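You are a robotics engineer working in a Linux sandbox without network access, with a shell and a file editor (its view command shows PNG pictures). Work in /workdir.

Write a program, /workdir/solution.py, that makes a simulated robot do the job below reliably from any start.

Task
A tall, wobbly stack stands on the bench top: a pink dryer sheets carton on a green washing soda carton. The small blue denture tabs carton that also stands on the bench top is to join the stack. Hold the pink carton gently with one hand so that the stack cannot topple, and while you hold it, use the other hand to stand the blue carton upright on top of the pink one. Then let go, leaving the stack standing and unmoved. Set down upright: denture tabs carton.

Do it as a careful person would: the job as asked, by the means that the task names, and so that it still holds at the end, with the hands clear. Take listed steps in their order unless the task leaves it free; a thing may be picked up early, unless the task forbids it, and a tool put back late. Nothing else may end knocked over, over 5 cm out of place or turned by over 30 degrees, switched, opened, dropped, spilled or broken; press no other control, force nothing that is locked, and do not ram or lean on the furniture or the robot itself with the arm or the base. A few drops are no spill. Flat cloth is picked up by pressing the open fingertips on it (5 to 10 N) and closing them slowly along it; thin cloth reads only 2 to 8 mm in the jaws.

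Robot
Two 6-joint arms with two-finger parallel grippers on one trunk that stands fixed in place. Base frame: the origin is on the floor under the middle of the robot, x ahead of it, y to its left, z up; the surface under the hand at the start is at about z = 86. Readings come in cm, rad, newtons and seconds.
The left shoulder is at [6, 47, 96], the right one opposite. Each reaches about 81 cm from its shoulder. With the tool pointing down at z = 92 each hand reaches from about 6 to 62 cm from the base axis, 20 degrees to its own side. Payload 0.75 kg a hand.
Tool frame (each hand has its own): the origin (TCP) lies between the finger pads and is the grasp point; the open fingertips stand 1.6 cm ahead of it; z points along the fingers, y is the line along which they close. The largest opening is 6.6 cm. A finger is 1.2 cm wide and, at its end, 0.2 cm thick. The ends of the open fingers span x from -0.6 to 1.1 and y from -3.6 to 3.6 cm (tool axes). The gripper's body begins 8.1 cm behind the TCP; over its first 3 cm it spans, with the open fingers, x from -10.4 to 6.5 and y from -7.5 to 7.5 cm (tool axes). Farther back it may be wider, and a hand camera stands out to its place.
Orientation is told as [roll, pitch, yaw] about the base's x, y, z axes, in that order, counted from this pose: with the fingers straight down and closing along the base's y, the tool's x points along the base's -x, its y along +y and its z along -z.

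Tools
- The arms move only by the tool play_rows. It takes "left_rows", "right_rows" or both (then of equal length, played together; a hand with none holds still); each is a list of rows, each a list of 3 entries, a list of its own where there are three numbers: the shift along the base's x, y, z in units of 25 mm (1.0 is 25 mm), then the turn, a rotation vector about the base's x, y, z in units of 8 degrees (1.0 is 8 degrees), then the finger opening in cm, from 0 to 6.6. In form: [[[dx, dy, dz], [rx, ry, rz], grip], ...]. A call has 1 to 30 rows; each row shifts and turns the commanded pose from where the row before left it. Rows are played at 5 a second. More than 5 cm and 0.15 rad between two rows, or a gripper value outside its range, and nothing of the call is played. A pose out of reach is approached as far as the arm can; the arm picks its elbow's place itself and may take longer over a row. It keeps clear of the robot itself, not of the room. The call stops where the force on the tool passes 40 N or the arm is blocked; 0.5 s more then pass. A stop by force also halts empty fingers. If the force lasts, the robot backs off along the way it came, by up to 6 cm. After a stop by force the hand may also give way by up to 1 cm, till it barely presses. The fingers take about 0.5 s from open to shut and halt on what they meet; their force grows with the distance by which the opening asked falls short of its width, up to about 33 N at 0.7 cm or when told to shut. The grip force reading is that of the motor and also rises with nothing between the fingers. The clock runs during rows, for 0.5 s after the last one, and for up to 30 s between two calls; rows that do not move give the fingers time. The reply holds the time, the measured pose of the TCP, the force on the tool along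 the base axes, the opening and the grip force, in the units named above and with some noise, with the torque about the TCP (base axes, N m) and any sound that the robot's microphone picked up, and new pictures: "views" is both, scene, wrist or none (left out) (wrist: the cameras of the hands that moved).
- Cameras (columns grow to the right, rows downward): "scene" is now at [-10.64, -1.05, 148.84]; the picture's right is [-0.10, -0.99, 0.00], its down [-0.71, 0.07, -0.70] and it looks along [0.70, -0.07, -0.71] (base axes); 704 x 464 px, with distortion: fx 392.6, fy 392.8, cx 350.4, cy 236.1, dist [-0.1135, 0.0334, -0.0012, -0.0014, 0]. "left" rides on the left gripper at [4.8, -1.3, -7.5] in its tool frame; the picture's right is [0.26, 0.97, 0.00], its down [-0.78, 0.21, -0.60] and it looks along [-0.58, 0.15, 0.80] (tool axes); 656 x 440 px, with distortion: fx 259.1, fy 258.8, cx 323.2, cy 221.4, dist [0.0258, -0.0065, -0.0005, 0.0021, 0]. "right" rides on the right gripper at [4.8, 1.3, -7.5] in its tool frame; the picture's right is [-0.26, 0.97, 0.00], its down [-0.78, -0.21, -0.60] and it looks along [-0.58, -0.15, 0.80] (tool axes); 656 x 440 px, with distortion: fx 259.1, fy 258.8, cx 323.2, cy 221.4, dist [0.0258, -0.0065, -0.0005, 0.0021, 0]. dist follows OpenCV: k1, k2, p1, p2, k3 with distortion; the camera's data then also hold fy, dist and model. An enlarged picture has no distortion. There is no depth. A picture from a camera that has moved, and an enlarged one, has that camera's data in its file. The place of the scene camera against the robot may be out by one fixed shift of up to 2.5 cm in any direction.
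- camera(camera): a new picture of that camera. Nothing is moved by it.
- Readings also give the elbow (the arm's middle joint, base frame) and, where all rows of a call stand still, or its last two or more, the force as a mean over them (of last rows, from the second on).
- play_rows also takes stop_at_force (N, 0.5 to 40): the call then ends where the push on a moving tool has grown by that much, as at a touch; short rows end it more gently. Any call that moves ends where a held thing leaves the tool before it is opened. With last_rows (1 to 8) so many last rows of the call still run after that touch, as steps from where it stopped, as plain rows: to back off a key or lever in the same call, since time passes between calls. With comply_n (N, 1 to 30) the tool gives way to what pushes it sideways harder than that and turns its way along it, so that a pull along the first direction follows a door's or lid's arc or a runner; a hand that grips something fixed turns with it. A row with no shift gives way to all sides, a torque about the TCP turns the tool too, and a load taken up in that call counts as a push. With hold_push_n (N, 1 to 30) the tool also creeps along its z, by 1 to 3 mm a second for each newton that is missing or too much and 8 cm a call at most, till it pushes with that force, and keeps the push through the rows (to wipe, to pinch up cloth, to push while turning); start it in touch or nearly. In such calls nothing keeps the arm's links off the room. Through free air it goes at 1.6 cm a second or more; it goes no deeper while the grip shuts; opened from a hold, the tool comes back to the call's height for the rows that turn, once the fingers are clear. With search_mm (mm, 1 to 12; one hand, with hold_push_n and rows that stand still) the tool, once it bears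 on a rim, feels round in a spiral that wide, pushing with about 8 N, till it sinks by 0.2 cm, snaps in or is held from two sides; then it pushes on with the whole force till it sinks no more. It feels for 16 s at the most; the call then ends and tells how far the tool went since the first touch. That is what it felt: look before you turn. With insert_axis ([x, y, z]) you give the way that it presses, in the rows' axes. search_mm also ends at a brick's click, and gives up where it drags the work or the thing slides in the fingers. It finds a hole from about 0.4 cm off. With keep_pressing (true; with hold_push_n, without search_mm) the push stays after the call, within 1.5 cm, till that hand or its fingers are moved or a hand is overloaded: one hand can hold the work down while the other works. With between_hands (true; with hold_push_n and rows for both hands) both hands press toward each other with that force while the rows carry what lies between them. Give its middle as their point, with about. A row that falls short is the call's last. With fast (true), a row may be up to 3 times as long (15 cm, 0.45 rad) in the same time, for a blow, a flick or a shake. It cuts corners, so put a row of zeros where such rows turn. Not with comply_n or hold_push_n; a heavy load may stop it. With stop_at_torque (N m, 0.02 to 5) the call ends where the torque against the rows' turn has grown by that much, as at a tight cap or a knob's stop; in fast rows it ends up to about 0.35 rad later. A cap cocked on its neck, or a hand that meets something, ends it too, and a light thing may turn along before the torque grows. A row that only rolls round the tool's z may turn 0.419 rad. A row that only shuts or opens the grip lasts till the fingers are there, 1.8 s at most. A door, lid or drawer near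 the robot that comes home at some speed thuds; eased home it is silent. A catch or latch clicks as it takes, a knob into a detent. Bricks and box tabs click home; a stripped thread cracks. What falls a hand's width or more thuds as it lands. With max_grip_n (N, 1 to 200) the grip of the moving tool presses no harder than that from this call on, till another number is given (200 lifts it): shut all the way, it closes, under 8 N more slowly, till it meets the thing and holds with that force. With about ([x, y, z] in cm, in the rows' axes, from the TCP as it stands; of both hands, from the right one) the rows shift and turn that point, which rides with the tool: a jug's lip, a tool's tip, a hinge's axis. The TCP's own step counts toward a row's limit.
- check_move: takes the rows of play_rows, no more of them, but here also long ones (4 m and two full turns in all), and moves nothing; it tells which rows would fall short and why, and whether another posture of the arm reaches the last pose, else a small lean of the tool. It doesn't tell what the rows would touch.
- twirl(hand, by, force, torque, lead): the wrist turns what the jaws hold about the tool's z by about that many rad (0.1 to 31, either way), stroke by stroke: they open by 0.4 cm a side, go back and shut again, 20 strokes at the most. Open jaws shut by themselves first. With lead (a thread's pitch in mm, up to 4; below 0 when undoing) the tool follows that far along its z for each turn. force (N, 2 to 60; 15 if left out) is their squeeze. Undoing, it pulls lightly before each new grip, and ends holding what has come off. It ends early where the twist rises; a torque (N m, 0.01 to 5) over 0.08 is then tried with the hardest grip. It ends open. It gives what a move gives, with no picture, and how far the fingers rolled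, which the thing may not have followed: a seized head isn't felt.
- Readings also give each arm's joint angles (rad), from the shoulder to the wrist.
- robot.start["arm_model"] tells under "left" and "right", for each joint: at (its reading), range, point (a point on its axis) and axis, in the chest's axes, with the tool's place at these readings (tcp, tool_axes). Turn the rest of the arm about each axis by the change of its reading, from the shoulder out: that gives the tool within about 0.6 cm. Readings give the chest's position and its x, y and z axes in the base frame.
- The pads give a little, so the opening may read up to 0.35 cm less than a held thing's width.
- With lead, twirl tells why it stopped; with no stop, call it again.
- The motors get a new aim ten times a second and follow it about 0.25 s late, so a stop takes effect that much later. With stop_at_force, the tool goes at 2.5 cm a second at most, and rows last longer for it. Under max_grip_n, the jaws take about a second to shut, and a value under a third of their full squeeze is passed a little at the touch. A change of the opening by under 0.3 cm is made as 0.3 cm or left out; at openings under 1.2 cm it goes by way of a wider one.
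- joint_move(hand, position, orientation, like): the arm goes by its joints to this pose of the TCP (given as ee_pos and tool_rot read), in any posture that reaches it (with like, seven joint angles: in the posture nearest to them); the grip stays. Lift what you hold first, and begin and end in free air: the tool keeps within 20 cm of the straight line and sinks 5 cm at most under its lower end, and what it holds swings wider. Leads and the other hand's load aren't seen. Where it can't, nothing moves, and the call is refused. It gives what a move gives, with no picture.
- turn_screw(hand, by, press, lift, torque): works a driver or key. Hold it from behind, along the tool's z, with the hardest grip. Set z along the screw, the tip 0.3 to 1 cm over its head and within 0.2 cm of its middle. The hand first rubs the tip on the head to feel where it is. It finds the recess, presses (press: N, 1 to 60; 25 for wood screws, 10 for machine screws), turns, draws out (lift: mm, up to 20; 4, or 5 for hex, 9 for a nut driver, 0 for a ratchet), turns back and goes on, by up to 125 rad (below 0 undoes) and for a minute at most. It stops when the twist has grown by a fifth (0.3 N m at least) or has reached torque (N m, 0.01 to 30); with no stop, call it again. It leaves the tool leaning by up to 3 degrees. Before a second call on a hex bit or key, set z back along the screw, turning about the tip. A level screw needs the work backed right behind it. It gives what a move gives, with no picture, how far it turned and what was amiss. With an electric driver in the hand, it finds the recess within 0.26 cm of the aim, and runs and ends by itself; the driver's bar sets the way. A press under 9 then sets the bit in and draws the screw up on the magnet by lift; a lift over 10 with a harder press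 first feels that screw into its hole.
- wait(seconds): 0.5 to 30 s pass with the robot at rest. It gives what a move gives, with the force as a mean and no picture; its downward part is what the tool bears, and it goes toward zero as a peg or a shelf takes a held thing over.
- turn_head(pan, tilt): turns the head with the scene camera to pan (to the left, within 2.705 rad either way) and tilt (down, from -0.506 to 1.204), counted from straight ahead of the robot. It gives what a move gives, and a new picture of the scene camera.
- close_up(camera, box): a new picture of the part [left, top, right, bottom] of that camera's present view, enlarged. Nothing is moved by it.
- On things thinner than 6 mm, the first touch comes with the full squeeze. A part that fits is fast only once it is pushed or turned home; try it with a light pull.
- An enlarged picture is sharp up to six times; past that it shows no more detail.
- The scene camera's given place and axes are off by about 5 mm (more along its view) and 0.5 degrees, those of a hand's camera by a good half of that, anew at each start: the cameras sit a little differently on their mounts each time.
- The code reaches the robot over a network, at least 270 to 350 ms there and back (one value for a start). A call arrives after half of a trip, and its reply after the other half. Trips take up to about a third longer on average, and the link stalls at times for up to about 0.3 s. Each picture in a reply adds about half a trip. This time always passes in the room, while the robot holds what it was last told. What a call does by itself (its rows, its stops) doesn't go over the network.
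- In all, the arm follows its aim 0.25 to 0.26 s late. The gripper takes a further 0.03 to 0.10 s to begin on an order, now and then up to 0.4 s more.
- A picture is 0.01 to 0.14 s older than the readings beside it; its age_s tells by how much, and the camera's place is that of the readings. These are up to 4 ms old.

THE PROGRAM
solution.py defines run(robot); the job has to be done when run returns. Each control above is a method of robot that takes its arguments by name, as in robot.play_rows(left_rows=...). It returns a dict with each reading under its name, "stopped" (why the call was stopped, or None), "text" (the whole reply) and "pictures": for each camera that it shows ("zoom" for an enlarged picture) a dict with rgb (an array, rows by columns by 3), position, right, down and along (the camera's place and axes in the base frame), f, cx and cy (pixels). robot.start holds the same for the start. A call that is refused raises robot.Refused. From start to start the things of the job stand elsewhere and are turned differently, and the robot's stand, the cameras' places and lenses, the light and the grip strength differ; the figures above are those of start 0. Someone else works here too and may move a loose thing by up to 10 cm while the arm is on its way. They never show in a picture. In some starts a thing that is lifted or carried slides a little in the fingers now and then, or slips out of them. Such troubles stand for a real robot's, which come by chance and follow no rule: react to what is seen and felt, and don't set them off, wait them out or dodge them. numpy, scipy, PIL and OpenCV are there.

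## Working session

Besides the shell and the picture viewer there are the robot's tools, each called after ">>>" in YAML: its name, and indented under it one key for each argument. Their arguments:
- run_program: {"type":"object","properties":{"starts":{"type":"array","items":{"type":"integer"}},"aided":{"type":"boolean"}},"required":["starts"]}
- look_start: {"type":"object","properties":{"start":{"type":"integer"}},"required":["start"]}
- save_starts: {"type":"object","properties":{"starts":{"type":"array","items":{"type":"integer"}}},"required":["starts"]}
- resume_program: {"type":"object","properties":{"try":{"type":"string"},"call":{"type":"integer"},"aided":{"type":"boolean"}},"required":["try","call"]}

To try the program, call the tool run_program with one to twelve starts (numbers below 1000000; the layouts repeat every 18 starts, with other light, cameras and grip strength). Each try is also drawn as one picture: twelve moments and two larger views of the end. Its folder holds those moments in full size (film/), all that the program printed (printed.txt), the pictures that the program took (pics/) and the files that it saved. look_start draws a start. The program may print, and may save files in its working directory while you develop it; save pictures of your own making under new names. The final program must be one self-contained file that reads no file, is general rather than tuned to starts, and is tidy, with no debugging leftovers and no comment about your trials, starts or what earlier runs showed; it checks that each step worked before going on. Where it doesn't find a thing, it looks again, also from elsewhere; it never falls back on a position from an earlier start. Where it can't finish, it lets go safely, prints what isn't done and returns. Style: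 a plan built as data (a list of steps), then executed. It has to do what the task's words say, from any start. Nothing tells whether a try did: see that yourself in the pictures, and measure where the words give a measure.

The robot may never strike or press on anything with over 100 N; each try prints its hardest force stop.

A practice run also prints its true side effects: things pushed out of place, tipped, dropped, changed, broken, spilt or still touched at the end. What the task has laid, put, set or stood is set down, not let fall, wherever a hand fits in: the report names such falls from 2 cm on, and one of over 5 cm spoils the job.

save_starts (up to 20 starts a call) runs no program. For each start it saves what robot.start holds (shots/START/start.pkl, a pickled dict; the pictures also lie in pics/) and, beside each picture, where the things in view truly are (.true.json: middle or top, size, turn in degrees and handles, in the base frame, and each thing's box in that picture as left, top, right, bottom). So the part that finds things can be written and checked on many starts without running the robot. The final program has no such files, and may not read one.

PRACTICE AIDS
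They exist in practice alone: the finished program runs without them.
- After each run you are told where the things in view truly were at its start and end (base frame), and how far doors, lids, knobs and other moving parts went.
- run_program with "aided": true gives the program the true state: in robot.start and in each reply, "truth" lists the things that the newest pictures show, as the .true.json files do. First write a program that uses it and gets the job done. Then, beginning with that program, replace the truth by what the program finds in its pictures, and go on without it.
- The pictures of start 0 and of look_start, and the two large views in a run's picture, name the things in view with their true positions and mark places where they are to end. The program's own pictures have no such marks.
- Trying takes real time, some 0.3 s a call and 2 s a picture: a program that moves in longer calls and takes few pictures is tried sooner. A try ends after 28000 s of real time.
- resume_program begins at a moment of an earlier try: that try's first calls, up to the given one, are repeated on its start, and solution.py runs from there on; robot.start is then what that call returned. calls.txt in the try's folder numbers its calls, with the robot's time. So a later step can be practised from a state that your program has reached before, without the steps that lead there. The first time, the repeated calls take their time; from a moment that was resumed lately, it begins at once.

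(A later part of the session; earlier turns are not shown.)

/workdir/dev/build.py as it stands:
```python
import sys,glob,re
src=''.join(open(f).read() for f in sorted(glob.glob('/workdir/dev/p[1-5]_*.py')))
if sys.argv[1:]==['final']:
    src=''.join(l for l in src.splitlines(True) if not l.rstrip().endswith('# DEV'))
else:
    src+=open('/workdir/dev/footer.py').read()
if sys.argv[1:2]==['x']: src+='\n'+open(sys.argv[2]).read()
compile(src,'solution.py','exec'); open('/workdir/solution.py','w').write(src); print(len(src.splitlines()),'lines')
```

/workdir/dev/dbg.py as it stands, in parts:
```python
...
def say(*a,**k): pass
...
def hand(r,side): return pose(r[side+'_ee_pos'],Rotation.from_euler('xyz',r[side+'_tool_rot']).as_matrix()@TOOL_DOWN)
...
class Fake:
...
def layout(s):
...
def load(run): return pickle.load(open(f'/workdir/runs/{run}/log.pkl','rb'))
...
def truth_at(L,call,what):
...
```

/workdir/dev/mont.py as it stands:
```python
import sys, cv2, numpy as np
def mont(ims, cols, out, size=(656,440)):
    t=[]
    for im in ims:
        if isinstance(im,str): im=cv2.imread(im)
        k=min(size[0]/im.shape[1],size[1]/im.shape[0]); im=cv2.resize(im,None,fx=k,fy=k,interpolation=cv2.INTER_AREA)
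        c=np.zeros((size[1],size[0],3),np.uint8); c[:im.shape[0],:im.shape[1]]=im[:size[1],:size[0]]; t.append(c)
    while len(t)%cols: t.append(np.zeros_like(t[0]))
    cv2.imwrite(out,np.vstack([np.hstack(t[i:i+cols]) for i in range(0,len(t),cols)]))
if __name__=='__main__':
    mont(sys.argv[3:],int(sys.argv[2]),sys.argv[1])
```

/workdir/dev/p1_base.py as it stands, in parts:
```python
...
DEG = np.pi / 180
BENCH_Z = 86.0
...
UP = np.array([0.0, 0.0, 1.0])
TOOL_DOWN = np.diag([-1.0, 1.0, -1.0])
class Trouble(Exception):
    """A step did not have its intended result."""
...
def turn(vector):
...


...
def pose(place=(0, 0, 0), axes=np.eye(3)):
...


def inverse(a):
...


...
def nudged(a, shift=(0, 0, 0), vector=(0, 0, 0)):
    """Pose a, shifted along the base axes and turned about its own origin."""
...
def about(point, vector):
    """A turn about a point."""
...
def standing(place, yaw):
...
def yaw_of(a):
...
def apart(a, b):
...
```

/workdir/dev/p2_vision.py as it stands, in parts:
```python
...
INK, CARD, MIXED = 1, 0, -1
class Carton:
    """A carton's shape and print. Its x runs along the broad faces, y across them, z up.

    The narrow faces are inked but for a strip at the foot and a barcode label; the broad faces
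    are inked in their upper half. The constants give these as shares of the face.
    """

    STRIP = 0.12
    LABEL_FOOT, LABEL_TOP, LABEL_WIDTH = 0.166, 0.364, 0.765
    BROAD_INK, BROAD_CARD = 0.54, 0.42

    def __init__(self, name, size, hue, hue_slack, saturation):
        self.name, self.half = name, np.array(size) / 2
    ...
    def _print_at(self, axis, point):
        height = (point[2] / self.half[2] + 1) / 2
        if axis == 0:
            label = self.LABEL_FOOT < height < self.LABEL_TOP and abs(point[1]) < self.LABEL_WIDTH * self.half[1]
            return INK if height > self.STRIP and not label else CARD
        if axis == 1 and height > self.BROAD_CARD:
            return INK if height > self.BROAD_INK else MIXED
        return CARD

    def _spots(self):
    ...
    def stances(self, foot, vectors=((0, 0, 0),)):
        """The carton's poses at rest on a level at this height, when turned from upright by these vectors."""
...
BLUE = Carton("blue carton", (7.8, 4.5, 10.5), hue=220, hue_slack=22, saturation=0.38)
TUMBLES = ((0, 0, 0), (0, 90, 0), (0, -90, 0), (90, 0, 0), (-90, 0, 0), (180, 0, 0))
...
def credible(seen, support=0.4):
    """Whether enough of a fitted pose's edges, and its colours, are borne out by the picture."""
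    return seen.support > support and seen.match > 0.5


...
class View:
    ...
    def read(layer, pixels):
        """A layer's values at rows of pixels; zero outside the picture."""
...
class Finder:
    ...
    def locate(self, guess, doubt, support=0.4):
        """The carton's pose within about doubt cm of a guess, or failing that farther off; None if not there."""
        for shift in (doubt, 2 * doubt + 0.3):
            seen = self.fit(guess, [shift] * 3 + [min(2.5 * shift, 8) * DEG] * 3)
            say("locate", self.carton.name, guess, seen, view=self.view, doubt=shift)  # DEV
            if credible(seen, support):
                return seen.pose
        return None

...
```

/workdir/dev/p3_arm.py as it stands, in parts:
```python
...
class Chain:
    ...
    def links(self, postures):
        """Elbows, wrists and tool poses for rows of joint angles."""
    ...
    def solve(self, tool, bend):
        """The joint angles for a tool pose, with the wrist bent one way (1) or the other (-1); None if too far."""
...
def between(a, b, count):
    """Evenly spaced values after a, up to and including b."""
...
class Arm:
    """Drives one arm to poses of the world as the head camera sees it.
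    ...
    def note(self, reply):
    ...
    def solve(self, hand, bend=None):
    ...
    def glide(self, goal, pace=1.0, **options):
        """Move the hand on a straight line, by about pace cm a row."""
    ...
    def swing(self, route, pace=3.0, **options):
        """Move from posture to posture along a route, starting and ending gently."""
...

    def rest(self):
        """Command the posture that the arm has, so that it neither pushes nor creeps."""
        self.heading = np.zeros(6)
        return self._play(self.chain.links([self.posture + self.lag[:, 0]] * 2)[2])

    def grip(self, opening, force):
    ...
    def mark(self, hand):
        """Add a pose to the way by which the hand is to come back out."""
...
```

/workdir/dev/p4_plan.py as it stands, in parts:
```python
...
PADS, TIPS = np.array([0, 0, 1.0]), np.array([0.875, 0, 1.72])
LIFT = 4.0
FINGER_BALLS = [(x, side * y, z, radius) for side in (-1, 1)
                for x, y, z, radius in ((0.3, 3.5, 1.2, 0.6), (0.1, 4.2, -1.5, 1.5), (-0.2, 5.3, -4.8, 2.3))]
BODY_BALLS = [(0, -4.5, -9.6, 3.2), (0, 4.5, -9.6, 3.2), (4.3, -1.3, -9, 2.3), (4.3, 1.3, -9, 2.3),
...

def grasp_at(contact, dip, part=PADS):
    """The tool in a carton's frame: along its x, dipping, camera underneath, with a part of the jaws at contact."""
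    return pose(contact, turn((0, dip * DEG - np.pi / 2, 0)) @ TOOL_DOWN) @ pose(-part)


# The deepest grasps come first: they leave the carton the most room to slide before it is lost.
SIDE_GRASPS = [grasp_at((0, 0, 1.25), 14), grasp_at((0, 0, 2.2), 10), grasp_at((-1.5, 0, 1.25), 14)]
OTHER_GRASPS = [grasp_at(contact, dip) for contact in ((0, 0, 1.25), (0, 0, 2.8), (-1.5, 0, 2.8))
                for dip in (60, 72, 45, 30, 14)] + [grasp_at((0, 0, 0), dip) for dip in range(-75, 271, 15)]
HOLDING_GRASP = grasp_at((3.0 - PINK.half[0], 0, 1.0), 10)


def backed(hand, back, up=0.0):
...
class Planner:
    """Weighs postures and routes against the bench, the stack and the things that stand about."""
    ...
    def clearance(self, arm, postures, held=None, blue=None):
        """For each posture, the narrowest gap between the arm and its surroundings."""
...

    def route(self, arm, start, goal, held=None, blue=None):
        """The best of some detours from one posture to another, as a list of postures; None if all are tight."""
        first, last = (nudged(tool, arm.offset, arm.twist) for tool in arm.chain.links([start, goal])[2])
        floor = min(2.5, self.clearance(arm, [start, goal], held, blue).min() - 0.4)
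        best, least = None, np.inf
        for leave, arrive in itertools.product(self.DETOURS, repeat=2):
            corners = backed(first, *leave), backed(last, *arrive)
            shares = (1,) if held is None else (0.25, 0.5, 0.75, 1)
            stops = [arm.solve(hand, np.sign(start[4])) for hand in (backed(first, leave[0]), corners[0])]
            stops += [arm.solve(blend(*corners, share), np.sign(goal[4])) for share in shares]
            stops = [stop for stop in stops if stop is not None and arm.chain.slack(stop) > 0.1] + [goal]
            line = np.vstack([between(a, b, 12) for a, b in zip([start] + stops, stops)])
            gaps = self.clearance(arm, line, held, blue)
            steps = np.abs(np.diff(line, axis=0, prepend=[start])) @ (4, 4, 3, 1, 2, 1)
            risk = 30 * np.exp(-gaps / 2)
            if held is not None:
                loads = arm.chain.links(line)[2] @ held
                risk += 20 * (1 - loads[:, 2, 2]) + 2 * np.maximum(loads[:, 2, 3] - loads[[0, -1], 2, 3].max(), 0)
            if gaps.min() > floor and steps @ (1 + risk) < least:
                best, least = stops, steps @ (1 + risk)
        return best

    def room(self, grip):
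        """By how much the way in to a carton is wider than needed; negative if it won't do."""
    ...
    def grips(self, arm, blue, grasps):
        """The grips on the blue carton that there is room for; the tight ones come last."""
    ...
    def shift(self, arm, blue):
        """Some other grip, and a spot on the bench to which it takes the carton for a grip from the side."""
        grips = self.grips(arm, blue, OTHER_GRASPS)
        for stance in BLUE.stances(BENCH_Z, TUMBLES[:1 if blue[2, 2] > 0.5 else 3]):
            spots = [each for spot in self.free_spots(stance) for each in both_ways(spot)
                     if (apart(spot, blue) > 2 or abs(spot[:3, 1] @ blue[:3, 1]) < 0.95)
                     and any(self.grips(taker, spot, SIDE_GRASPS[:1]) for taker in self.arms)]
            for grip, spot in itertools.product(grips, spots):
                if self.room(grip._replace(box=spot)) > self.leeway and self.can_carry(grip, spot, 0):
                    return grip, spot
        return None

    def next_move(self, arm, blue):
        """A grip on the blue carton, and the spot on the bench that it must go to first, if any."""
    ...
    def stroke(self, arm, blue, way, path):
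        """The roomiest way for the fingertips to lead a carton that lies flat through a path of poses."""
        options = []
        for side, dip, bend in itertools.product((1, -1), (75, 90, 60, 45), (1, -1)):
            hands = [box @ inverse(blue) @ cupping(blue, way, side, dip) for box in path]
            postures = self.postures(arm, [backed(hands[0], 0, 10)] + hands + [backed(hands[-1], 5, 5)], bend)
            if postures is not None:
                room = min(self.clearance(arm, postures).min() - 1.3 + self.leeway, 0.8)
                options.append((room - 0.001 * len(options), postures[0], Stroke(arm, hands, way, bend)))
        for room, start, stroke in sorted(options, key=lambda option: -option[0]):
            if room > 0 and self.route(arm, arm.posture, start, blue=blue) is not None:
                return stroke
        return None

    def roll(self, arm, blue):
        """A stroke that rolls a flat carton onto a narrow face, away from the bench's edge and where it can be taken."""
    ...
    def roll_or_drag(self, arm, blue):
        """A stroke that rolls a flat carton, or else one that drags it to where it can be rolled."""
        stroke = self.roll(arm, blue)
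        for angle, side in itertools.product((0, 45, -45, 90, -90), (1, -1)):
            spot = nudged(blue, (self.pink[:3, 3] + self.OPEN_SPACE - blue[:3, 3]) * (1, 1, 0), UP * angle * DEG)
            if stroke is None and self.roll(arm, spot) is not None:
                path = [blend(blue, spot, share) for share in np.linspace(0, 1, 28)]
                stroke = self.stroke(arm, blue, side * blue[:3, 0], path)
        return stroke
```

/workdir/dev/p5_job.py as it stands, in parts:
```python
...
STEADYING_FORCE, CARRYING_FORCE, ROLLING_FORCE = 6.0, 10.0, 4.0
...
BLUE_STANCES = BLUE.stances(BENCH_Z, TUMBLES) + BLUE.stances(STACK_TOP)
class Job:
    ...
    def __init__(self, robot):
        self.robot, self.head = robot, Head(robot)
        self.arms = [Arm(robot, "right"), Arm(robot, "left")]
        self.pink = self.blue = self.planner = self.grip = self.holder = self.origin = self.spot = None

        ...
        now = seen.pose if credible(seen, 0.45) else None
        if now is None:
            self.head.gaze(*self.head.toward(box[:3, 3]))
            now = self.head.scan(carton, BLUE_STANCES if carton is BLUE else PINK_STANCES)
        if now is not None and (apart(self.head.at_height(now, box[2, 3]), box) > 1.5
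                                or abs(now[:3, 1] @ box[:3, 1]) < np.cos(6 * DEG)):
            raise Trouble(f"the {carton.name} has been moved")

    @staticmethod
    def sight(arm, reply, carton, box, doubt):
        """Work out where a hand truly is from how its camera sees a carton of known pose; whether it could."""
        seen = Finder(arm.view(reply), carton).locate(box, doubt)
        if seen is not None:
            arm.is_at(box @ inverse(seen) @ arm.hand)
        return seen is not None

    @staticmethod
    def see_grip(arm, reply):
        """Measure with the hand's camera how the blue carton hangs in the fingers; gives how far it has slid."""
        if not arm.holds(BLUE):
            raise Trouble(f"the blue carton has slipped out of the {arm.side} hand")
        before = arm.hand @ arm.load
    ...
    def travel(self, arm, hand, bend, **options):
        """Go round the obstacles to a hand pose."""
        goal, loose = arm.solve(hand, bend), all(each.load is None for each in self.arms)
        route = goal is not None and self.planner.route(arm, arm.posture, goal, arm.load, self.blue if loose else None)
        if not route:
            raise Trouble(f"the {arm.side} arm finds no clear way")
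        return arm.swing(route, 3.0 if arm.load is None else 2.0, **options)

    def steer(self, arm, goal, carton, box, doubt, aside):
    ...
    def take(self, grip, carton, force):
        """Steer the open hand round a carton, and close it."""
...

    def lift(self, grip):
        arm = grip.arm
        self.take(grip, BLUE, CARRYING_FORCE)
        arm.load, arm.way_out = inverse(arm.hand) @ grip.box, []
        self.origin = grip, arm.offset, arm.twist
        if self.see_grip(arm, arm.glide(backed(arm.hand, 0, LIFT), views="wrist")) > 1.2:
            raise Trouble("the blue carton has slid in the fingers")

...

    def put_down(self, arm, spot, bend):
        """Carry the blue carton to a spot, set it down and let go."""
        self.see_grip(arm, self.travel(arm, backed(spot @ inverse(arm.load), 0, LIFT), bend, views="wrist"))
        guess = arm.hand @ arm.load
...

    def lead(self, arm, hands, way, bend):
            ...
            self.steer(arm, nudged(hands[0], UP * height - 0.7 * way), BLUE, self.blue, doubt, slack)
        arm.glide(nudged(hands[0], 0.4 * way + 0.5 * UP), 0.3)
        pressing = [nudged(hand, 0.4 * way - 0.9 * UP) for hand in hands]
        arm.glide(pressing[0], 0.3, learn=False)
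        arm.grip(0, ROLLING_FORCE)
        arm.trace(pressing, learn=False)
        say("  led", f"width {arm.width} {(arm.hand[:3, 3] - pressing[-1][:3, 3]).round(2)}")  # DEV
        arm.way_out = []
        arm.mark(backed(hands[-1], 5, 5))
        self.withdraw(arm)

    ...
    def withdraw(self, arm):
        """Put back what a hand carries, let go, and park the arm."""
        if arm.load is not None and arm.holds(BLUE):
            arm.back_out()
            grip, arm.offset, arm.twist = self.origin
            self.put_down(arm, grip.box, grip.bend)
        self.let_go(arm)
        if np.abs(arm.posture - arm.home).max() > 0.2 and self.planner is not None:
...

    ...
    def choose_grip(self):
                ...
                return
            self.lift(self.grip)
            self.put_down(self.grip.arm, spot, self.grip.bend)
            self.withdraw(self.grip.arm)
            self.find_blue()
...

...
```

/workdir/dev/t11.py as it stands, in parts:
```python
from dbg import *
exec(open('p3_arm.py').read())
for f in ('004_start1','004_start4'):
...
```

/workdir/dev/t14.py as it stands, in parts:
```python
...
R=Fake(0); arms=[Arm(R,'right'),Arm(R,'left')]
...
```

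```bash
cd /workdir; cat runs/018_start46/log.txt | cut -c1-170 | grep -v "locate\|inspect" | head -120
```

```text
[0] == align the hand cameras
[0] mount right True
[0] mount left True
[0] == find the stack
[1]     truth dryer ([41.0, 5.0, 108.5], -90.0, 0)
[1]     truth dentu ([30.9, -21.2, 91.2], 74.0, 0)
[4] == find the blue carton
[7] == raise the blue carton if it lies flat
[7] == get a clear way to grip the blue carton
[7] grip right az 75 dip 14 at [-1.   0.   1.5] bend 1 leeway 0.0 to False
[7] == hold the pink carton
[9]     truth washi ([41.0, 5.0, 93.5], -90.0, 0)
[12]   miss [ 0.87 -1.38 -1.09] [1.4 0.  1.9] off [-1.55  1.35 -0.58] tw [1.4 0.3 1.8]
[13]   miss [-0.11 -0.03  0.16] [ 0.9  0.6 -0.2] off [-1.5   1.28 -0.47] tw [2.3 0.7 1.8]
[14]   miss [ 0.17 -0.06  0.1 ] [ 0.3 -0.1 -0.1] off [-1.6   1.21 -0.62] tw [2.5 0.8 1.5]
[15]   miss [0.08 0.05 0.13] [-0.3 -0.2 -0.3] off [-1.51  1.2  -0.72] tw [2.4 0.6 1.4]
[16]   miss [ 0.11 -0.15  0.13] [-0.   0.1 -0.2] off [-1.49  1.17 -0.71] tw [2.3 0.6 1.6]
[17]     truth dryer ([40.9, 5.0, 108.5], -90.0, 0)
[17]   gripped width 5.44
[17] == pick up the blue carton
[19]     truth dryer ([40.9, 5.0, 108.5], -90.0, 1)
[22]   miss [-0.9   0.97  0.99] [ 1.9 -0.6  1.6] off [-0.27  1.41  0.53] tw [ 2.  -0.7  1.2]
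[23]   miss [-0.52  0.09 -0.02] [-0.4 -1.2 -1.4] off [-0.45  1.54  0.58] tw [ 1.7 -0.6 -0.4]
[24]   miss [ 0.06 -0.03 -0.07] [-0.3 -0.  -0.2] off [-0.17  1.38  0.67] tw [ 1.6 -0.8 -0.9]
[25]   miss [ 0.17 -0.11  0.07] [-0.5  0.3 -0.3] off [-0.09  1.34  0.64] tw [ 1.5 -0.8 -0.9]
[26]   miss [ 0.21 -0.01  0.01] [-0.3  0.6 -0.2] off [-0.03  1.33  0.64] tw [ 1.4 -0.8 -0.9]
[27]     truth dentu ([30.8, -21.2, 91.3], 75.0, 0)
[27]   gripped width 4.43
[28]     truth dryer ([40.9, 5.0, 108.5], -90.0, 0)
[28]     truth dentu ([30.8, -21.2, 95.1], 75.0, 0)
[28] == bring the blue carton to the stack
[29]     truth dentu ([34.9, -14.6, 117.6], 83.0, 1)
[30]     truth dentu ([34.8, -14.5, 117.9], 78.0, 17)
[31]     truth dentu ([19.3, -9.6, 87.2], 96.0, 108)
[31] !! dropped from [ 35. -14. 120.]
[34] == find the blue carton
[37] == raise the blue carton if it lies flat
[37] grip stroke right way [-0.09  1.    0.  ] z [ 0.24  0.21 -0.95] -> [ 0.24  0.21 -0.95] by [ 16.1 -12.6   0. ] bend 1
[39]   miss [-1.47  0.68 -0.52] [-0.9 17.9 -0.9] off [1.65 0.6  0.87] tw [-1.1 17.9 -0.5]
[40]   miss [ 0.05 -0.13 -0.44] [-1.1 -0.8 -1. ] off [1.46 0.56 1.36] tw [-1.8 17.  -1.5]
[41]   miss [ 1.09  0.15 -0.46] [ 0.1  0.3 -0.2] off [0.25 0.57 1.46] tw [-1.6 17.3 -1.6]
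[42]   miss [ 0.17 -0.21  0.28] [-0.1 -0.1 -0.2] off [0.13 0.55 1.08] tw [-1.3 17.3 -1.5]
[43]   miss [ 0.28  0.13 -0.31] [ 0.2  0.1 -0.3] off [-0.27  0.53  1.12] tw [-1.1 17.3 -1.6]
[44]     truth dentu ([19.3, -9.2, 87.2], 96.0, 108)
[45]     truth dentu ([19.2, -8.9, 87.1], 95.0, 109)
[47]     truth dryer ([40.8, 5.0, 108.5], -91.0, 0)
[47]     truth dentu ([33.7, -20.3, 88.2], 89.0, 90)
[47]   led width 6.56 [-0.02  0.99  2.11]
[48]     truth dentu ([33.9, -20.3, 88.2], 89.0, 90)
[50]     truth dentu ([33.8, -20.3, 88.2], 89.0, 90)
[54] grip stroke right way [0.01 1.   0.  ] z [ 0.71  0.13 -0.69] -> [ 0.7  -0.61 -0.37] by [0.1 8.5 0.9] bend 1
[56]   miss [ 0.28  0.55 -0.14] [-1.7  0.8 -1.2] off [-0.32  0.75 -0.01] tw [-2.   0.7 -1.3]
[57]   miss [-0.08 -0.22  0.03] [ 0.1 -0.6  0.1] off [-0.15  0.63 -0.01] tw [-1.6  0.1 -1.2]
[58]   miss [-0.06 -0.07  0.1 ] [-0.4 -0.3 -0.2] off [-0.11  0.65  0.01] tw [-1.8 -0.2 -1.4]
[59]     truth dentu ([33.8, -20.1, 88.2], 89.0, 90)
[60]     truth dentu ([33.9, -19.8, 88.2], 90.0, 90)
[61]     truth dentu ([34.0, -19.7, 88.2], 90.0, 90)
[62]     truth dentu ([33.9, -15.1, 90.4], 90.0, 90)
[62]   led width 6.21 [0.53 0.08 0.8 ]
[63]     truth dentu ([33.9, -15.0, 90.4], 90.0, 90)
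[64]     truth dentu ([34.0, -14.3, 89.9], 85.0, 90)
[65]     truth dentu ([34.0, -14.3, 89.9], 84.0, 90)
[65] !! the right arm finds no clear way
[65] !! the right arm finds no clear way
[65] !! the right arm finds no clear way
[65] !! the right arm finds no clear way
[65] !! the right arm finds no clear way
[65] !! the right arm finds no clear way
[65] !! the right arm finds no clear way
```

```bash
cd /workdir/dev; mkdir -p old4 && cp p*.py old4/; cat t20.py; cat t14.py; cat > t40.py <<'E'
from dbg import *
L=load('018_start46'); R=Fake(0); R.start=L['start']
arms=[Arm(R,'right'),Arm(R,'left')]
for n,kw,r in L['calls']:
    if 'right_ee_pos' in r:
        for a in arms: a.note(r)
pink=standing((41,5,108.5),-np.pi/2); P=Planner(arms,pink); a=arms[0]
blue=standing((33.8,-20.3,0),0)@BLUE.stances(BENCH_Z,TUMBLES)[3]
print(a.posture,a.hand,arms[1].hand[:3,3],P.clearance(a,[a.posture,a.home],None,blue))
print(P.route(a,a.posture,a.home,None,blue),P.route(a,a.posture,a.home,None,None))
for lv in P.DETOURS: print(lv,a.solve(backed(a.hand,*lv)))
E
python3 t40.py
```

```text
from dbg import *
R=Fake(0); arms=[Arm(R,'right'),Arm(R,'left')]
rng=np.random.default_rng(0); im=np.full((520,720,3),255,np.uint8); from collections import Counter; C=Counter()
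def px(p): return int(200-p[1]*10),int(640-p[0]*10-40)
cases=[layout(s) for s in range(18)]
for k in range(260):
    pink,blue=layout(k%18); a=rng.uniform(0,7); cases.append((pink,standing(blue[:3,3]+rng.uniform(4,10)*np.array([np.cos(a),np.sin(a),0]),rng.uniform(0,4))))
t=time.time()
for k,(pink,blue) in enumerate(cases):
    pts=carry(blue,BLUE.rims[0]); loc=np.abs(carry(inverse(pink),pts))[:,:2]-PINK.half[:2]
    if np.linalg.norm(np.maximum(loc,0),axis=1).min()<2.5 or blue[0,3]<25 or pts[:,0].max()>pink[0,3]+12: continue
    P=Planner(arms,pink); o='none'
    for a,P.leeway in sorted(itertools.product(arms,(0,0.7)),key=lambda o:(o[1],apart(o[0].chain.links(o[0].home)[2][0],blue))):
        if P.side_grip(a,blue): o='side '+a.side; break
        if P.shift(a,blue): o='shift '+a.side; break
    C['lee']+=o!='none' and P.leeway>0
    C[o]+=1
    col={'side right':(0,160,0),'side left':(160,160,0),'shift right':(255,0,0),'shift left':(255,0,255),'none':(0,0,255)}[o]
    sh=np.array([41,5,0])-pink[:3,3]*(1,1,0)
    cv2.line(im,px(carry(blue,np.array([1.5,0,0]))+sh),px(carry(blue,np.array([-1.5,0,0]))+sh),col,3 if o=='none' else 1)
cv2.rectangle(im,px((41-2.75,5-5.25)),px((43.75,10.25)),(0,0,0))
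print(C,time.time()-t); cv2.imwrite('../v/a.png',im[:400])
from dbg import *
R=Fake(0); arms=[Arm(R,'right'),Arm(R,'left')]
def desc(g,P):
    h=g.box@g.grasp
    r=P.route(g.arm,g.arm.posture,g.arm.solve(perch(h),g.bend),blue=g.box); line=np.vstack([between(x,y,12) for x,y in zip([g.arm.posture]+r,r)])
    c,rad=P.balls(g.arm,line); near=np.linalg.norm(c[...,:2]-g.box[:2,3],axis=2)<18
    return f"{g.arm.side} az {yaw_of(g.box)/DEG:.0f} dip {np.arcsin(-h[2,2])/DEG:.0f} c {(g.grasp[:3,3]+g.grasp[:3,2])[::2]} bend {g.bend} room {P.room(g):.1f} low {(c[...,2]-rad)[near].min()-86:.1f} elbow {g.arm.solve(lookout(h),g.bend)[2]:.1f}"
for s in range(18):
    pink,blue=layout(s); P=Planner(arms,pink); t=time.time(); o=''
    for a in sorted(arms,key=lambda arm: apart(arm.chain.links(arm.home)[2][0], blue)):
        g=P.side_grip(a,blue)
        if g:
            sp=P.spot_on_stack(a,inverse(g.grasp),g.bend); o='SIDE '+desc(g,P)+f' place az {yaw_of(sp)/DEG:.0f}'
            h=g.box@g.grasp; l=a.solve(backed(h,0,4),g.bend); r=P.route(a,l,a.solve(backed(sp@g.grasp,10,4),g.bend),inverse(g.grasp))
            line=np.vstack([between(x,y,12) for x,y in zip([l]+r,r)]); o+=f' tilt {np.arccos((a.chain.links(line)[2]@inverse(g.grasp))[:,2,2].min())/DEG:.0f} q5min {np.abs(line[:,4]).min():.2f} gap {P.clearance(a,line[12:],inverse(g.grasp)).min():.1f}'
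            break
        x=P.shift(a,blue)
        if x:
            g,sp=x; h=g.box@g.grasp; l=a.solve(backed(h,0,4),g.bend); r=P.route(a,l,a.solve(backed(sp@g.grasp,0,4),g.bend),inverse(g.grasp))
            line=np.vstack([between(x,y,12) for x,y in zip([l]+r,r)]); z=(a.chain.links(line)[2]@inverse(g.grasp))[:,2,3]-91.25
            o='SHIFT '+desc(g,P)+f' to {sp[:2,3]} {yaw_of(sp)/DEG:.0f} z {z.min():.1f}..{z.max():.1f}'; break
    print(s,blue[:2,3],o,f't{time.time()-t:.1f}')
[ 1.39  0.62  1.3  -1.    1.85  0.96] [[-0.7  -0.02  0.72 29.36]
 [-0.61  0.55 -0.57 -8.85]
 [-0.38 -0.84 -0.39 98.85]
 [ 0.    0.    0.    1.  ]] [ 29.79  47.02 116.32] [ 7.04 25.62]
[array([ 1.39,  0.62,  1.3 , -1.  ,  1.85,  0.96]), array([ 1.39,  0.54,  1.04, -1.12,  2.02,  0.64]), array([-0.  , -0.34,  1.58, -0.  ,  1.9 ,  0.  ]), array([-0.  , -0.34,  1.58, -0.  ,  1.9 ,  0.  ])] [array([ 1.39,  0.62,  1.3 , -1.  ,  1.85,  0.96]), array([ 1.39,  0.54,  1.04, -1.12,  2.02,  0.64]), array([-0.  , -0.34,  1.58, -0.  ,  1.9 ,  0.  ]), array([-0.  , -0.34,  1.58, -0.  ,  1.9 ,  0.  ])]
(0, 0) [ 1.39  0.62  1.3  -1.    1.85  0.96]
(0, 12) [ 1.39  0.54  1.04 -1.12  2.02  0.64]
(0, 28) None
(10, 0) [ 1.54  0.79  0.86 -1.04  2.12  0.79]
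(10, 14) None
(12, 28) None
```

```bash
cd /workdir/dev; cat >> t40.py <<'E'
a.offset=np.array([-0.11,0.65,0.01]); a.twist=np.array([-1.8,-0.2,-1.4])*DEG
print(a.chain.low,a.chain.high)
for b in (blue,None, standing((33.8,-20.3,0),89*DEG)@BLUE.stances(BENCH_Z,TUMBLES)[3]):
    print(P.route(a,a.posture,a.home,None,b))
    print(P.clearance(a,between(a.posture,a.home,12),None,b))
for lv in P.DETOURS: print(lv,a.solve(backed(a.hand,*lv)))
E
python3 t40.py | tail -14 | cut -c1-200
```

```text
(12, 28) None
[-3.05 -1.82  0.03 -3.05 -1.83 -3.05] [3.05 1.22 3.11 3.05 2.2  3.05]
[array([ 1.39,  0.62,  1.3 , -1.  ,  1.85,  0.96]), array([ 1.39,  0.54,  1.04, -1.12,  2.02,  0.64]), array([-0.  , -0.34,  1.58, -0.  ,  1.9 ,  0.  ]), array([-0.  , -0.34,  1.58, -0.  ,  1.9 ,  0. 
[ 1.78  2.4   5.95  7.27 11.61 13.81 15.31 16.99 18.86 20.92 23.21 25.71]
[array([ 1.39,  0.62,  1.3 , -1.  ,  1.85,  0.96]), array([ 1.39,  0.54,  1.04, -1.12,  2.02,  0.64]), array([-0.  , -0.34,  1.58, -0.  ,  1.9 ,  0.  ]), array([-0.  , -0.34,  1.58, -0.  ,  1.9 ,  0. 
[ 1.78  2.4   5.95  7.27 11.61 13.81 15.31 16.99 18.86 20.92 23.21 25.71]
[array([ 1.39,  0.62,  1.3 , -1.  ,  1.85,  0.96]), array([ 1.39,  0.54,  1.04, -1.12,  2.02,  0.64]), array([-0.  , -0.34,  1.58, -0.  ,  1.9 ,  0.  ]), array([-0.  , -0.34,  1.58, -0.  ,  1.9 ,  0. 
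[ 1.78  2.4   5.95  7.27 11.61 13.81 15.31 16.99 18.86 20.92 23.21 25.71]
(0, 0) [ 1.39  0.62  1.3  -1.    1.85  0.96]
(0, 12) [ 1.39  0.54  1.04 -1.12  2.02  0.64]
(0, 28) None
(10, 0) [ 1.54  0.81  0.83 -1.04  2.12  0.78]
(10, 14) None
(12, 28) None
```

```bash
cd /workdir/dev; sed -i "s/for n,kw,r in L\['calls'\]:/for n,kw,r in L['calls'][:65]:/" t40.py; python3 t40.py | cut -c1-160 | head -20; python3 - <<'E'
import pickle
L=pickle.load(open('/workdir/runs/018_start46/log.pkl','rb'))
for k,(n,kw,r) in enumerate(L['calls']):
    if k>58: print(k,n,list(kw),r.get('right_ee_pos'),r.get('left_ee_pos'))
E
```

```text
[ 1.39  0.62  1.31 -1.    1.85  0.96] [[-0.7  -0.02  0.72 29.38]
 [-0.61  0.54 -0.58 -8.93]
 [-0.37 -0.84 -0.39 98.6 ]
 [ 0.    0.    0.    1.  ]] [ 41.34   8.36 110.25] [ 5.77 25.62]
[array([ 1.39,  0.62,  1.31, -1.  ,  1.85,  0.96]), array([ 1.39,  0.53,  1.05, -1.12,  2.02,  0.64]), array([-0.  , -0.34,  1.58, -0.  ,  1.9 ,  0.  ])] [array
(0, 0) [ 1.39  0.62  1.31 -1.    1.85  0.96]
(0, 12) [ 1.39  0.53  1.05 -1.12  2.02  0.64]
(0, 28) None
(10, 0) [ 1.54  0.79  0.87 -1.04  2.11  0.79]
(10, 14) None
(12, 28) None
[-3.05 -1.82  0.03 -3.05 -1.83 -3.05] [3.05 1.22 3.11 3.05 2.2  3.05]
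[array([ 1.39,  0.62,  1.31, -1.  ,  1.85,  0.96]), array([ 1.39,  0.53,  1.05, -1.12,  2.02,  0.64]), array([-0.  , -0.34,  1.58, -0.  ,  1.9 ,  0.  ]), array(
[ 1.76  2.41  5.93  7.2  11.53 13.65 15.17 16.88 18.77 20.87 23.18 25.71]
[array([ 1.39,  0.62,  1.31, -1.  ,  1.85,  0.96]), array([ 1.39,  0.53,  1.05, -1.12,  2.02,  0.64]), array([-0.  , -0.34,  1.58, -0.  ,  1.9 ,  0.  ]), array(
[ 1.76  2.41  5.93  7.2  11.53 13.65 15.17 16.88 18.77 20.87 23.18 25.71]
[array([ 1.39,  0.62,  1.31, -1.  ,  1.85,  0.96]), array([ 1.39,  0.53,  1.05, -1.12,  2.02,  0.64]), array([-0.  , -0.34,  1.58, -0.  ,  1.9 ,  0.  ]), array(
[ 1.76  2.41  5.93  7.2  11.53 13.65 15.17 16.88 18.77 20.87 23.18 25.71]
(0, 0) [ 1.39  0.62  1.31 -1.    1.85  0.96]
(0, 12) [ 1.39  0.53  1.05 -1.12  2.02  0.64]
59 play_rows ['right_rows'] [32.83, -19.86, 91.48] [41.34, 8.36, 110.25]
60 play_rows ['right_rows', 'max_grip_n'] [32.9, -19.91, 91.46] [41.34, 8.36, 110.25]
61 play_rows ['right_rows'] [33.2, -11.44, 92.51] [41.34, 8.36, 110.24]
62 play_rows ['right_rows'] [33.26, -11.31, 92.55] [41.34, 8.36, 110.24]
63 play_rows ['right_rows', 'max_grip_n'] [33.27, -11.4, 92.2] [41.34, 8.36, 110.25]
64 play_rows ['right_rows'] [29.38, -8.93, 98.6] [41.34, 8.36, 110.25]
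65 play_rows ['left_rows'] [29.38, -8.92, 98.62] [41.34, 8.36, 110.25]
66 play_rows ['left_rows', 'max_grip_n'] [29.37, -8.9, 98.67] [41.33, 8.35, 110.28]
67 play_rows ['left_rows'] [29.37, -8.89, 98.71] [41.55, 10.53, 110.65]
68 play_rows ['left_rows'] [29.38, -8.89, 98.73] [41.41, 14.2, 111.08]
69 play_rows ['left_rows'] [29.37, -8.88, 98.76] [41.5, 18.11, 112.75]
70 play_rows ['left_rows'] [29.37, -8.86, 98.8] [39.8, 19.73, 116.42]
71 play_rows ['left_rows'] [29.36, -8.85, 98.85] [29.79, 47.02, 116.32]
```

```bash
cd /workdir/dev; python3 - <<'E'
import re
p=open('p4_plan.py').read()
p=p.replace('''def grasp_at(contact, dip, part=PADS):
    """The tool in a carton's frame: along its x, dipping, camera underneath, with a part of the jaws at contact."""
    return pose(contact, turn((0, dip * DEG - np.pi / 2, 0)) @ TOOL_DOWN) @ pose(-part)
''','''def grasp_at(contact, dip, part=PADS):
    """The tool in a carton's frame: along its x, dipping, camera underneath, with a part of the jaws at contact."""
    return pose(contact, turn((0, dip * DEG - np.pi / 2, 0)) @ TOOL_DOWN) @ pose(-part)


def askew(dip, skew):
    """A shallow grasp on the blue carton with the hand swung aside; the closing jaws turn the carton into line."""
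    grasp = grasp_at((0, 0, 0), dip)
    outside = np.min(BLUE.half / np.maximum(np.abs(grasp[:3, 2]), 1e-6))
    return grasp @ pose((0, 0, 2.2 - outside)) @ about(PADS, (skew * DEG, 0, 0))
''')
p=p.replace('''HOLDING_GRASP =''','''OTHER_GRASPS += [askew(dip, skew) for dip in range(-75, 271, 15) for skew in (-SKEW, SKEW)]
HOLDING_GRASP =''')
p=p.replace("LIFT = 4.0\n","LIFT = 4.0\nimport os; SKEW = int(os.environ.get('SKEW', 14))\n")
open('p4_plan.py','w').write(p)
E
nproc; for s in 0 14; do for k in narrow down; do SKEW=$s python3 t36.py $k; done; done
```

```text
2
Counter({'ok0': 76, 'ok1': 57, 'noshift': 21}) 3.707435369491577
Counter({'ok1': 127, 'noshift': 36}) 5.4590959548950195
Counter({'ok0': 76, 'ok1': 72, 'noshift': 6}) 3.4465785026550293
Counter({'ok1': 147, 'noshift': 15, 'ok2': 1}) 4.255839109420776
```

```bash
cd /workdir/dev; python3 - <<'E'
import cv2,numpy as np
cv2.imwrite('../v/a.png',np.hstack([cv2.imread(f'../v/{k}.png')[100:330,200:700] for k in ('narrow','down')]))
E
```

```text
(no output)
```

View /workdir/v/a.png

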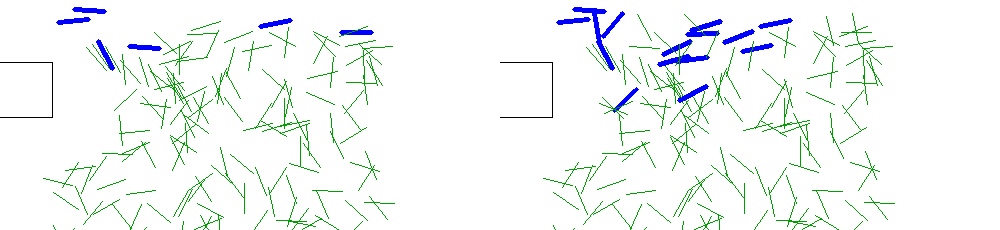

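```bash
cd /workdir/dev; python3 - <<'E'
p=open('p4_plan.py').read()
p=p.replace("import os; SKEW = int(os.environ.get('SKEW', 14))\n","").replace("(-SKEW, SKEW)","(-14, 14)")
p=p.replace('''    def route(self, arm, start, goal, held=None, blue=None):''','''    def route(self, arm, start, goal, held=None, blue=None, gap=2.5):''')
p=p.replace("floor = min(2.5, self","floor = min(gap, self")
p=p.replace('''[backed(hands[0], 0, 10)] + hands + [backed(hands[-1], 5, 5)], bend)''','''[backed(hands[0], 0, 10)] + hands + [backed(hands[-1], 5, 5)], bend)''')
open('p4_plan.py','w').write(p)

p=open('p2_vision.py').read()
p=p.replace('''    are inked in their upper half. The constants give these as shares of the face.''','''    are inked in their upper half. The constants give these as shares of the face. The top is
    bare, the foot inked.''')
p=p.replace('''            return INK if height > self.BROAD_INK else MIXED
        return CARD
''','''            return INK if height > self.BROAD_INK else MIXED
        return INK if axis == 2 and height < 0.5 else CARD
''')
p=p.replace('''    """Whether enough of a fitted pose's edges, and its colours, are borne out by the picture."""
    return seen.support > support and seen.match > 0.5
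''','''    """Whether enough of a fitted pose's edges, and its colours, are borne out by the picture."""
    return seen.support > support and seen.match > 0.5
''')
p=p.replace('''            if credible(seen, support):
                return seen.pose''','''            if credible(seen, support) or (seen.support > 0.75 and seen.match > 0.2):
                return seen.pose''')
open('p2_vision.py','w').write(p)

p=open('p3_arm.py').read()
p=p.replace('''    def rest(self):''','''    def sink(self, hand):
        """Lower the hand past a pose till it lags behind, which means that it bears on something."""
        for depth in np.arange(0.7, 3.8, 0.6):
            goal = backed(hand, 0, -depth)
            self.glide(goal, 0.35, learn=False)
            say("  lower", f"depth {depth:.1f} miss {(self.hand[:3, 3] - goal[:3, 3]).round(2)}")  # DEV
            if self.hand[2, 3] - goal[2, 3] > 0.55:
                return
        raise Trouble(f"the {self.side} hand comes down on nothing")

    def rest(self):''')
open('p3_arm.py','w').write(p)

p=open('p5_job.py').read()
a=p.index('    @staticmethod\n    def lower'); b=p.index('    def put_down')
p=p[:a]+'''    @staticmethod
    def lower(arm, spot):
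        arm.sink(spot @ inverse(arm.load))
        arm.rest()

'''+p[b:]
p=p.replace('''        route = goal is not None and self.planner.route(arm, arm.posture, goal, arm.load, self.blue if loose else None)
        if not route:
            raise Trouble(f"the {arm.side} arm finds no clear way")
        return arm.swing(route, 3.0 if arm.load is None else 2.0, **options)
''','''        for gap in (2.5, 0.8) if goal is not None else ():
            route = self.planner.route(arm, arm.posture, goal, arm.load, self.blue if loose else None, gap)
            if route is not None:
                return arm.swing(route, 3.0 if arm.load is None else 2.0, **options)
        raise Trouble(f"the {arm.side} arm finds no clear way")
''')
p=p.replace('''        arm.load, arm.way_out = inverse(arm.hand) @ grip.box, []
''','''        held = inverse(arm.hand) @ grip.box
        arm.load, arm.way_out = about(PADS, np.cross(held[:3, 1], (0, np.sign(held[1, 1]), 0))) @ held, []
''')
p=p.replace('''        arm.glide(nudged(hands[0], 0.4 * way + 0.5 * UP), 0.3)
        pressing = [nudged(hand, 0.4 * way - 0.9 * UP) for hand in hands]
        arm.glide(pressing[0], 0.3, learn=False)
''','''        arm.glide(nudged(hands[0], 0.4 * way + 0.5 * UP), 0.3)
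        arm.sink(nudged(hands[0], 0.4 * way))
        depth = hands[0][2, 3] - arm.hand[2, 3] + 0.9
        pressing = [nudged(hand, 0.4 * way - depth * UP) for hand in hands]
        arm.glide(pressing[0], 0.3, learn=False)
''')
p=p.replace('''        arm.way_out = []
        arm.mark(backed(hands[-1], 5, 5))
''','''        arm.mark(backed(hands[-1], 5, 5))
''')
open('p5_job.py','w').write(p)
E
cat > t41.py <<'E'
from dbg import *
R=Fake(0); arms=[Arm(R,'right'),Arm(R,'left')]
for s in (39,44,52):
    L=load(f'018_start{s}'); pink,_=layout(s%18)
    n=[n for n in L['notes'] if n['what']=='blue carton' and n['tag']=='inspect'][-1]; box=n['pose']
    t=truth_at(L,len(L['calls'])-1,'blue carton')
    stance=min(BLUE_STANCES,key=lambda stance: np.abs(stance[2]-box[2])@(10,10,10,1))
    blue=standing((*t['centre'][:2],0),yaw_of(box@inverse(stance)))@stance
    P=Planner(arms,pink); print(s,pink[:2,3],blue[:3,3],blue[2,:3],t['tilt'])
    for a,P.leeway in sorted(itertools.product(arms,(0,0.7)),key=lambda o:(o[1],apart(o[0].chain.links(o[0].home)[2][0],blue))):
        t0=time.time(); m=P.next_move(a,blue)
        print('  ',a.side,P.leeway,round(time.time()-t0,1),m and ((m[0].box@m[0].grasp)[:3,2],m[0].grasp[1,2].round(2),m[0].bend,P.room(m[0]).round(1),m[1] is not None and (m[1][:3,3],m[1][2,:3])))
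E
python3 t41.py
```

```text
39 [41.  5.] [47.3 -6.2 89.9] [-1.  0.  0.] 90
   right 0 0.3 None
   left 0 0.1 None
   right 0.7 0.4 None
   left 0.7 0.1 None
44 [41.  5.] [45.3 -5.2 89.9] [1. 0. 0.] 90
   right 0 0.2 None
   left 0 0.2 None
   right 0.7 0.3 (array([ 0.37,  0.39, -0.84]), np.float64(-0.24), 1, np.float64(0.2), (array([ 39.  , -19.  ,  91.25]), array([0., 0., 1.])))
   left 0.7 0.2 None
52 [41.  5.] [41.7 -6.  89.9] [-1.  0.  0.] 90
   right 0 0.4 (array([-0.  ,  0.35, -0.94]), np.float64(0.24), 1, np.float64(1.1), (array([ 39. , -19. ,  89.9]), array([-1., -0.,  0.])))
   left 0 0.1 None
   right 0.7 0.4 (array([-0.  ,  0.35, -0.94]), np.float64(0.24), 1, np.float64(1.8), (array([ 39. , -19. ,  89.9]), array([-1., -0.,  0.])))
   left 0.7 0.2 None
```

```bash
cd /workdir/dev; python3 - <<'E'
p=open('p4_plan.py').read()
p=p.replace('''            if stroke is None and self.roll(arm, spot) is not None:''','''            if stroke is None and (angle or apart(spot, blue) > 4) and self.roll(arm, spot) is not None:''')
open('p4_plan.py','w').write(p)
p=open('p5_job.py').read()
a=p.index('    def lift(self, grip):'); b=p.index('    @staticmethod\n    def lower')
p=p[:a]+'''    def lift(self, grip, berth):
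        """Take the blue carton and lift it; gives how far it slid. A hand that withdraws leaves it at berth."""
        arm = grip.arm
        self.take(grip, BLUE, CARRYING_FORCE)
        held = inverse(arm.hand) @ grip.box
        squared = about(PADS, np.cross(held[:3, 1], (0, np.sign(held[1, 1]), 0)))
        arm.load, arm.way_out = squared @ held, []
        self.berth = berth, grip.bend, arm.offset, arm.twist
        return self.see_grip(arm, arm.glide(backed(arm.hand, 0, LIFT), views="wrist"))

'''+p[b:]
p=p.replace("self.origin = self.spot = None","self.berth = self.spot = None")
p=p.replace('''            grip, arm.offset, arm.twist = self.origin
            self.put_down(arm, grip.box, grip.bend)
''','''            spot, bend, arm.offset, arm.twist = self.berth
            self.put_down(arm, spot, bend)
''')
p=p.replace('''"""Put back what a hand carries, let go, and park the arm."""''','''"""Put down what a hand carries, let go, and park the arm."""''')
p=p.replace('''            self.lift(self.grip)
            self.put_down(self.grip.arm, spot, self.grip.bend)
            self.withdraw''','''            self.lift(self.grip, spot)
            self.withdraw''')
p=p.replace('''        self.lift(self.grip)

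''','''        if self.lift(self.grip, self.grip.box) > 1.2:
            raise Trouble("the blue carton has slid in the fingers")

''')
open('p5_job.py','w').write(p)
E
python3 t14.py | cut -c1-150; python3 t20.py; python3 build.py x x4.py
```

```text
0 [ 37.6 -32. ] SIDE right az -2 dip 14 c [0.   1.25] bend 1 room 1.1 low 12.8 elbow 2.7 place az 90 tilt 5 q5min 0.49 gap 5.7 t0.4
1 [52.6 -9.9] SIDE right az 9 dip 14 c [0.   1.25] bend 1 room 1.1 low 12.8 elbow 2.0 place az 78 tilt 5 q5min 0.34 gap 3.0 t0.3
2 [ 44.  -15.8] SHIFT right az 88 dip 72 c [0.  2.8] bend 1 room 0.3 low 18.2 elbow 1.3 to [ 39. -19.] 75 z 4.0..4.2 t0.5
3 [ 33.  -25.1] SIDE right az 2 dip 14 c [0.   1.25] bend 1 room 1.1 low 12.8 elbow 2.6 place az 90 tilt 6 q5min 0.43 gap 5.7 t0.3
4 [ 36.9 -15.8] SIDE right az -43 dip 14 c [0.   1.25] bend 1 room 1.1 low 12.8 elbow 1.2 place az 90 tilt 22 q5min 0.49 gap 3.6 t0.3
5 [ 28.6 -24.2] SIDE right az 0 dip 14 c [0.   1.25] bend 1 room 1.1 low 12.8 elbow 2.5 place az 90 tilt 6 q5min 0.45 gap 5.6 t0.3
6 [35.4 -8.8] SIDE right az 47 dip 10 c [0.  2.2] bend -1 room 1.4 low 13.1 elbow 2.7 place az 90 tilt 4 q5min 0.43 gap 5.3 t0.3
7 [ 47.1 -22.9] SIDE right az 5 dip 14 c [0.   1.25] bend 1 room 1.1 low 12.8 elbow 2.5 place az 78 tilt 3 q5min 0.42 gap 5.8 t0.3
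8 [ 44.3 -13.2] SIDE right az 26 dip 14 c [0.   1.25] bend 1 room 1.1 low 12.8 elbow 2.5 place az 90 tilt 4 q5min 0.39 gap 5.9 t0.3
9 [33. -7.] SIDE right az -15 dip 14 c [0.   1.25] bend 1 room 1.1 low 12.8 elbow 1.5 place az 90 tilt 10 q5min 0.55 gap 3.9 t0.3
10 [ 30.9 -21.2] SIDE right az 74 dip 14 c [0.   1.25] bend 1 room 1.1 low 12.8 elbow 2.7 place az 90 tilt 1 q5min 0.91 gap 3.5 t0.3
11 [ 33.  -20.6] SIDE right az 51 dip 14 c [0.   1.25] bend -1 room 1.1 low 12.8 elbow 2.9 place az 90 tilt 4 q5min 0.46 gap 3.5 t0.3
12 [ 41.6 -21.8] SHIFT right az 96 dip 72 c [0.   1.25] bend 1 room 0.9 low 16.6 elbow 1.5 to [ 39. -19.] 75 z 4.0..4.0 t0.5
13 [ 43.5 -23.8] SHIFT right az 81 dip 72 c [0.  2.8] bend 1 room 0.9 low 18.2 elbow 1.5 to [ 39. -24.] 75 z 4.0..4.1 t0.5
14 [38.1 -7.4] SHIFT right az 104 dip 60 c [0.   1.25] bend 1 room 0.9 low 15.7 elbow 1.4 to [ 39. -19.] 75 z 4.0..4.3 t0.5
15 [ 38.9 -24.2] SIDE right az -53 dip 14 c [0.   1.25] bend 1 room 1.1 low 12.8 elbow 1.5 place az 90 tilt 15 q5min 0.62 gap 3.6 t0.3
16 [35.8 -7.3] SIDE right az 74 dip 14 c [0.   1.25] bend 1 room 1.1 low 12.8 elbow 2.4 place az 90 tilt 3 q5min 0.80 gap 6.4 t0.3
17 [31.9 -2.2] SHIFT right az 126 dip 29 c [-1.99  1.15] bend 1 room 1.0 low 14.7 elbow 1.8 to [ 39. -19.] 75 z 4.0..4.1 t0.5
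Counter({'side right': 147, 'shift right': 59, 'side left': 2, 'lee': 1, 'none': 1}) 45.6137797832489
1447 lines
```

```bash
cd /workdir/dev; python3 - <<'E'
p=open('p4_plan.py').read()
p=p.replace("OTHER_GRASPS += [askew","ASKEW_GRASPS = [askew")
p=p.replace("grips = self.grips(arm, blue, OTHER_GRASPS)","grips = self.grips(arm, blue, OTHER_GRASPS + ASKEW_GRASPS * (self.leeway > 0))")
open('p4_plan.py','w').write(p)
E
python3 t14.py | cut -c1-150 | tail -1; python3 t41.py;  python3 build.py x x4.py
```

```text
17 [31.9 -2.2] SIDE left az -54 dip 10 c [0.  2.2] bend -1 room 1.4 low 13.1 elbow 2.4 place az -90 tilt 12 q5min 0.17 gap 3.5 t0.4
39 [41.  5.] [47.3 -6.2 89.9] [-1.  0.  0.] 90
   right 0 0.1 None
   left 0 0.1 None
   right 0.7 0.4 None
   left 0.7 0.1 None
44 [41.  5.] [45.3 -5.2 89.9] [1. 0. 0.] 90
   right 0 0.1 None
   left 0 0.1 None
   right 0.7 0.3 (array([ 0.37,  0.39, -0.84]), np.float64(-0.24), 1, np.float64(0.2), (array([ 39.  , -19.  ,  91.25]), array([0., 0., 1.])))
   left 0.7 0.1 None
52 [41.  5.] [41.7 -6.  89.9] [-1.  0.  0.] 90
   right 0 0.1 None
   left 0 0.1 None
   right 0.7 0.4 (array([-0.  ,  0.35, -0.94]), np.float64(0.24), 1, np.float64(1.8), (array([ 39. , -19. ,  89.9]), array([-1., -0.,  0.])))
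   left 0.7 0.1 None
1447 lines
```

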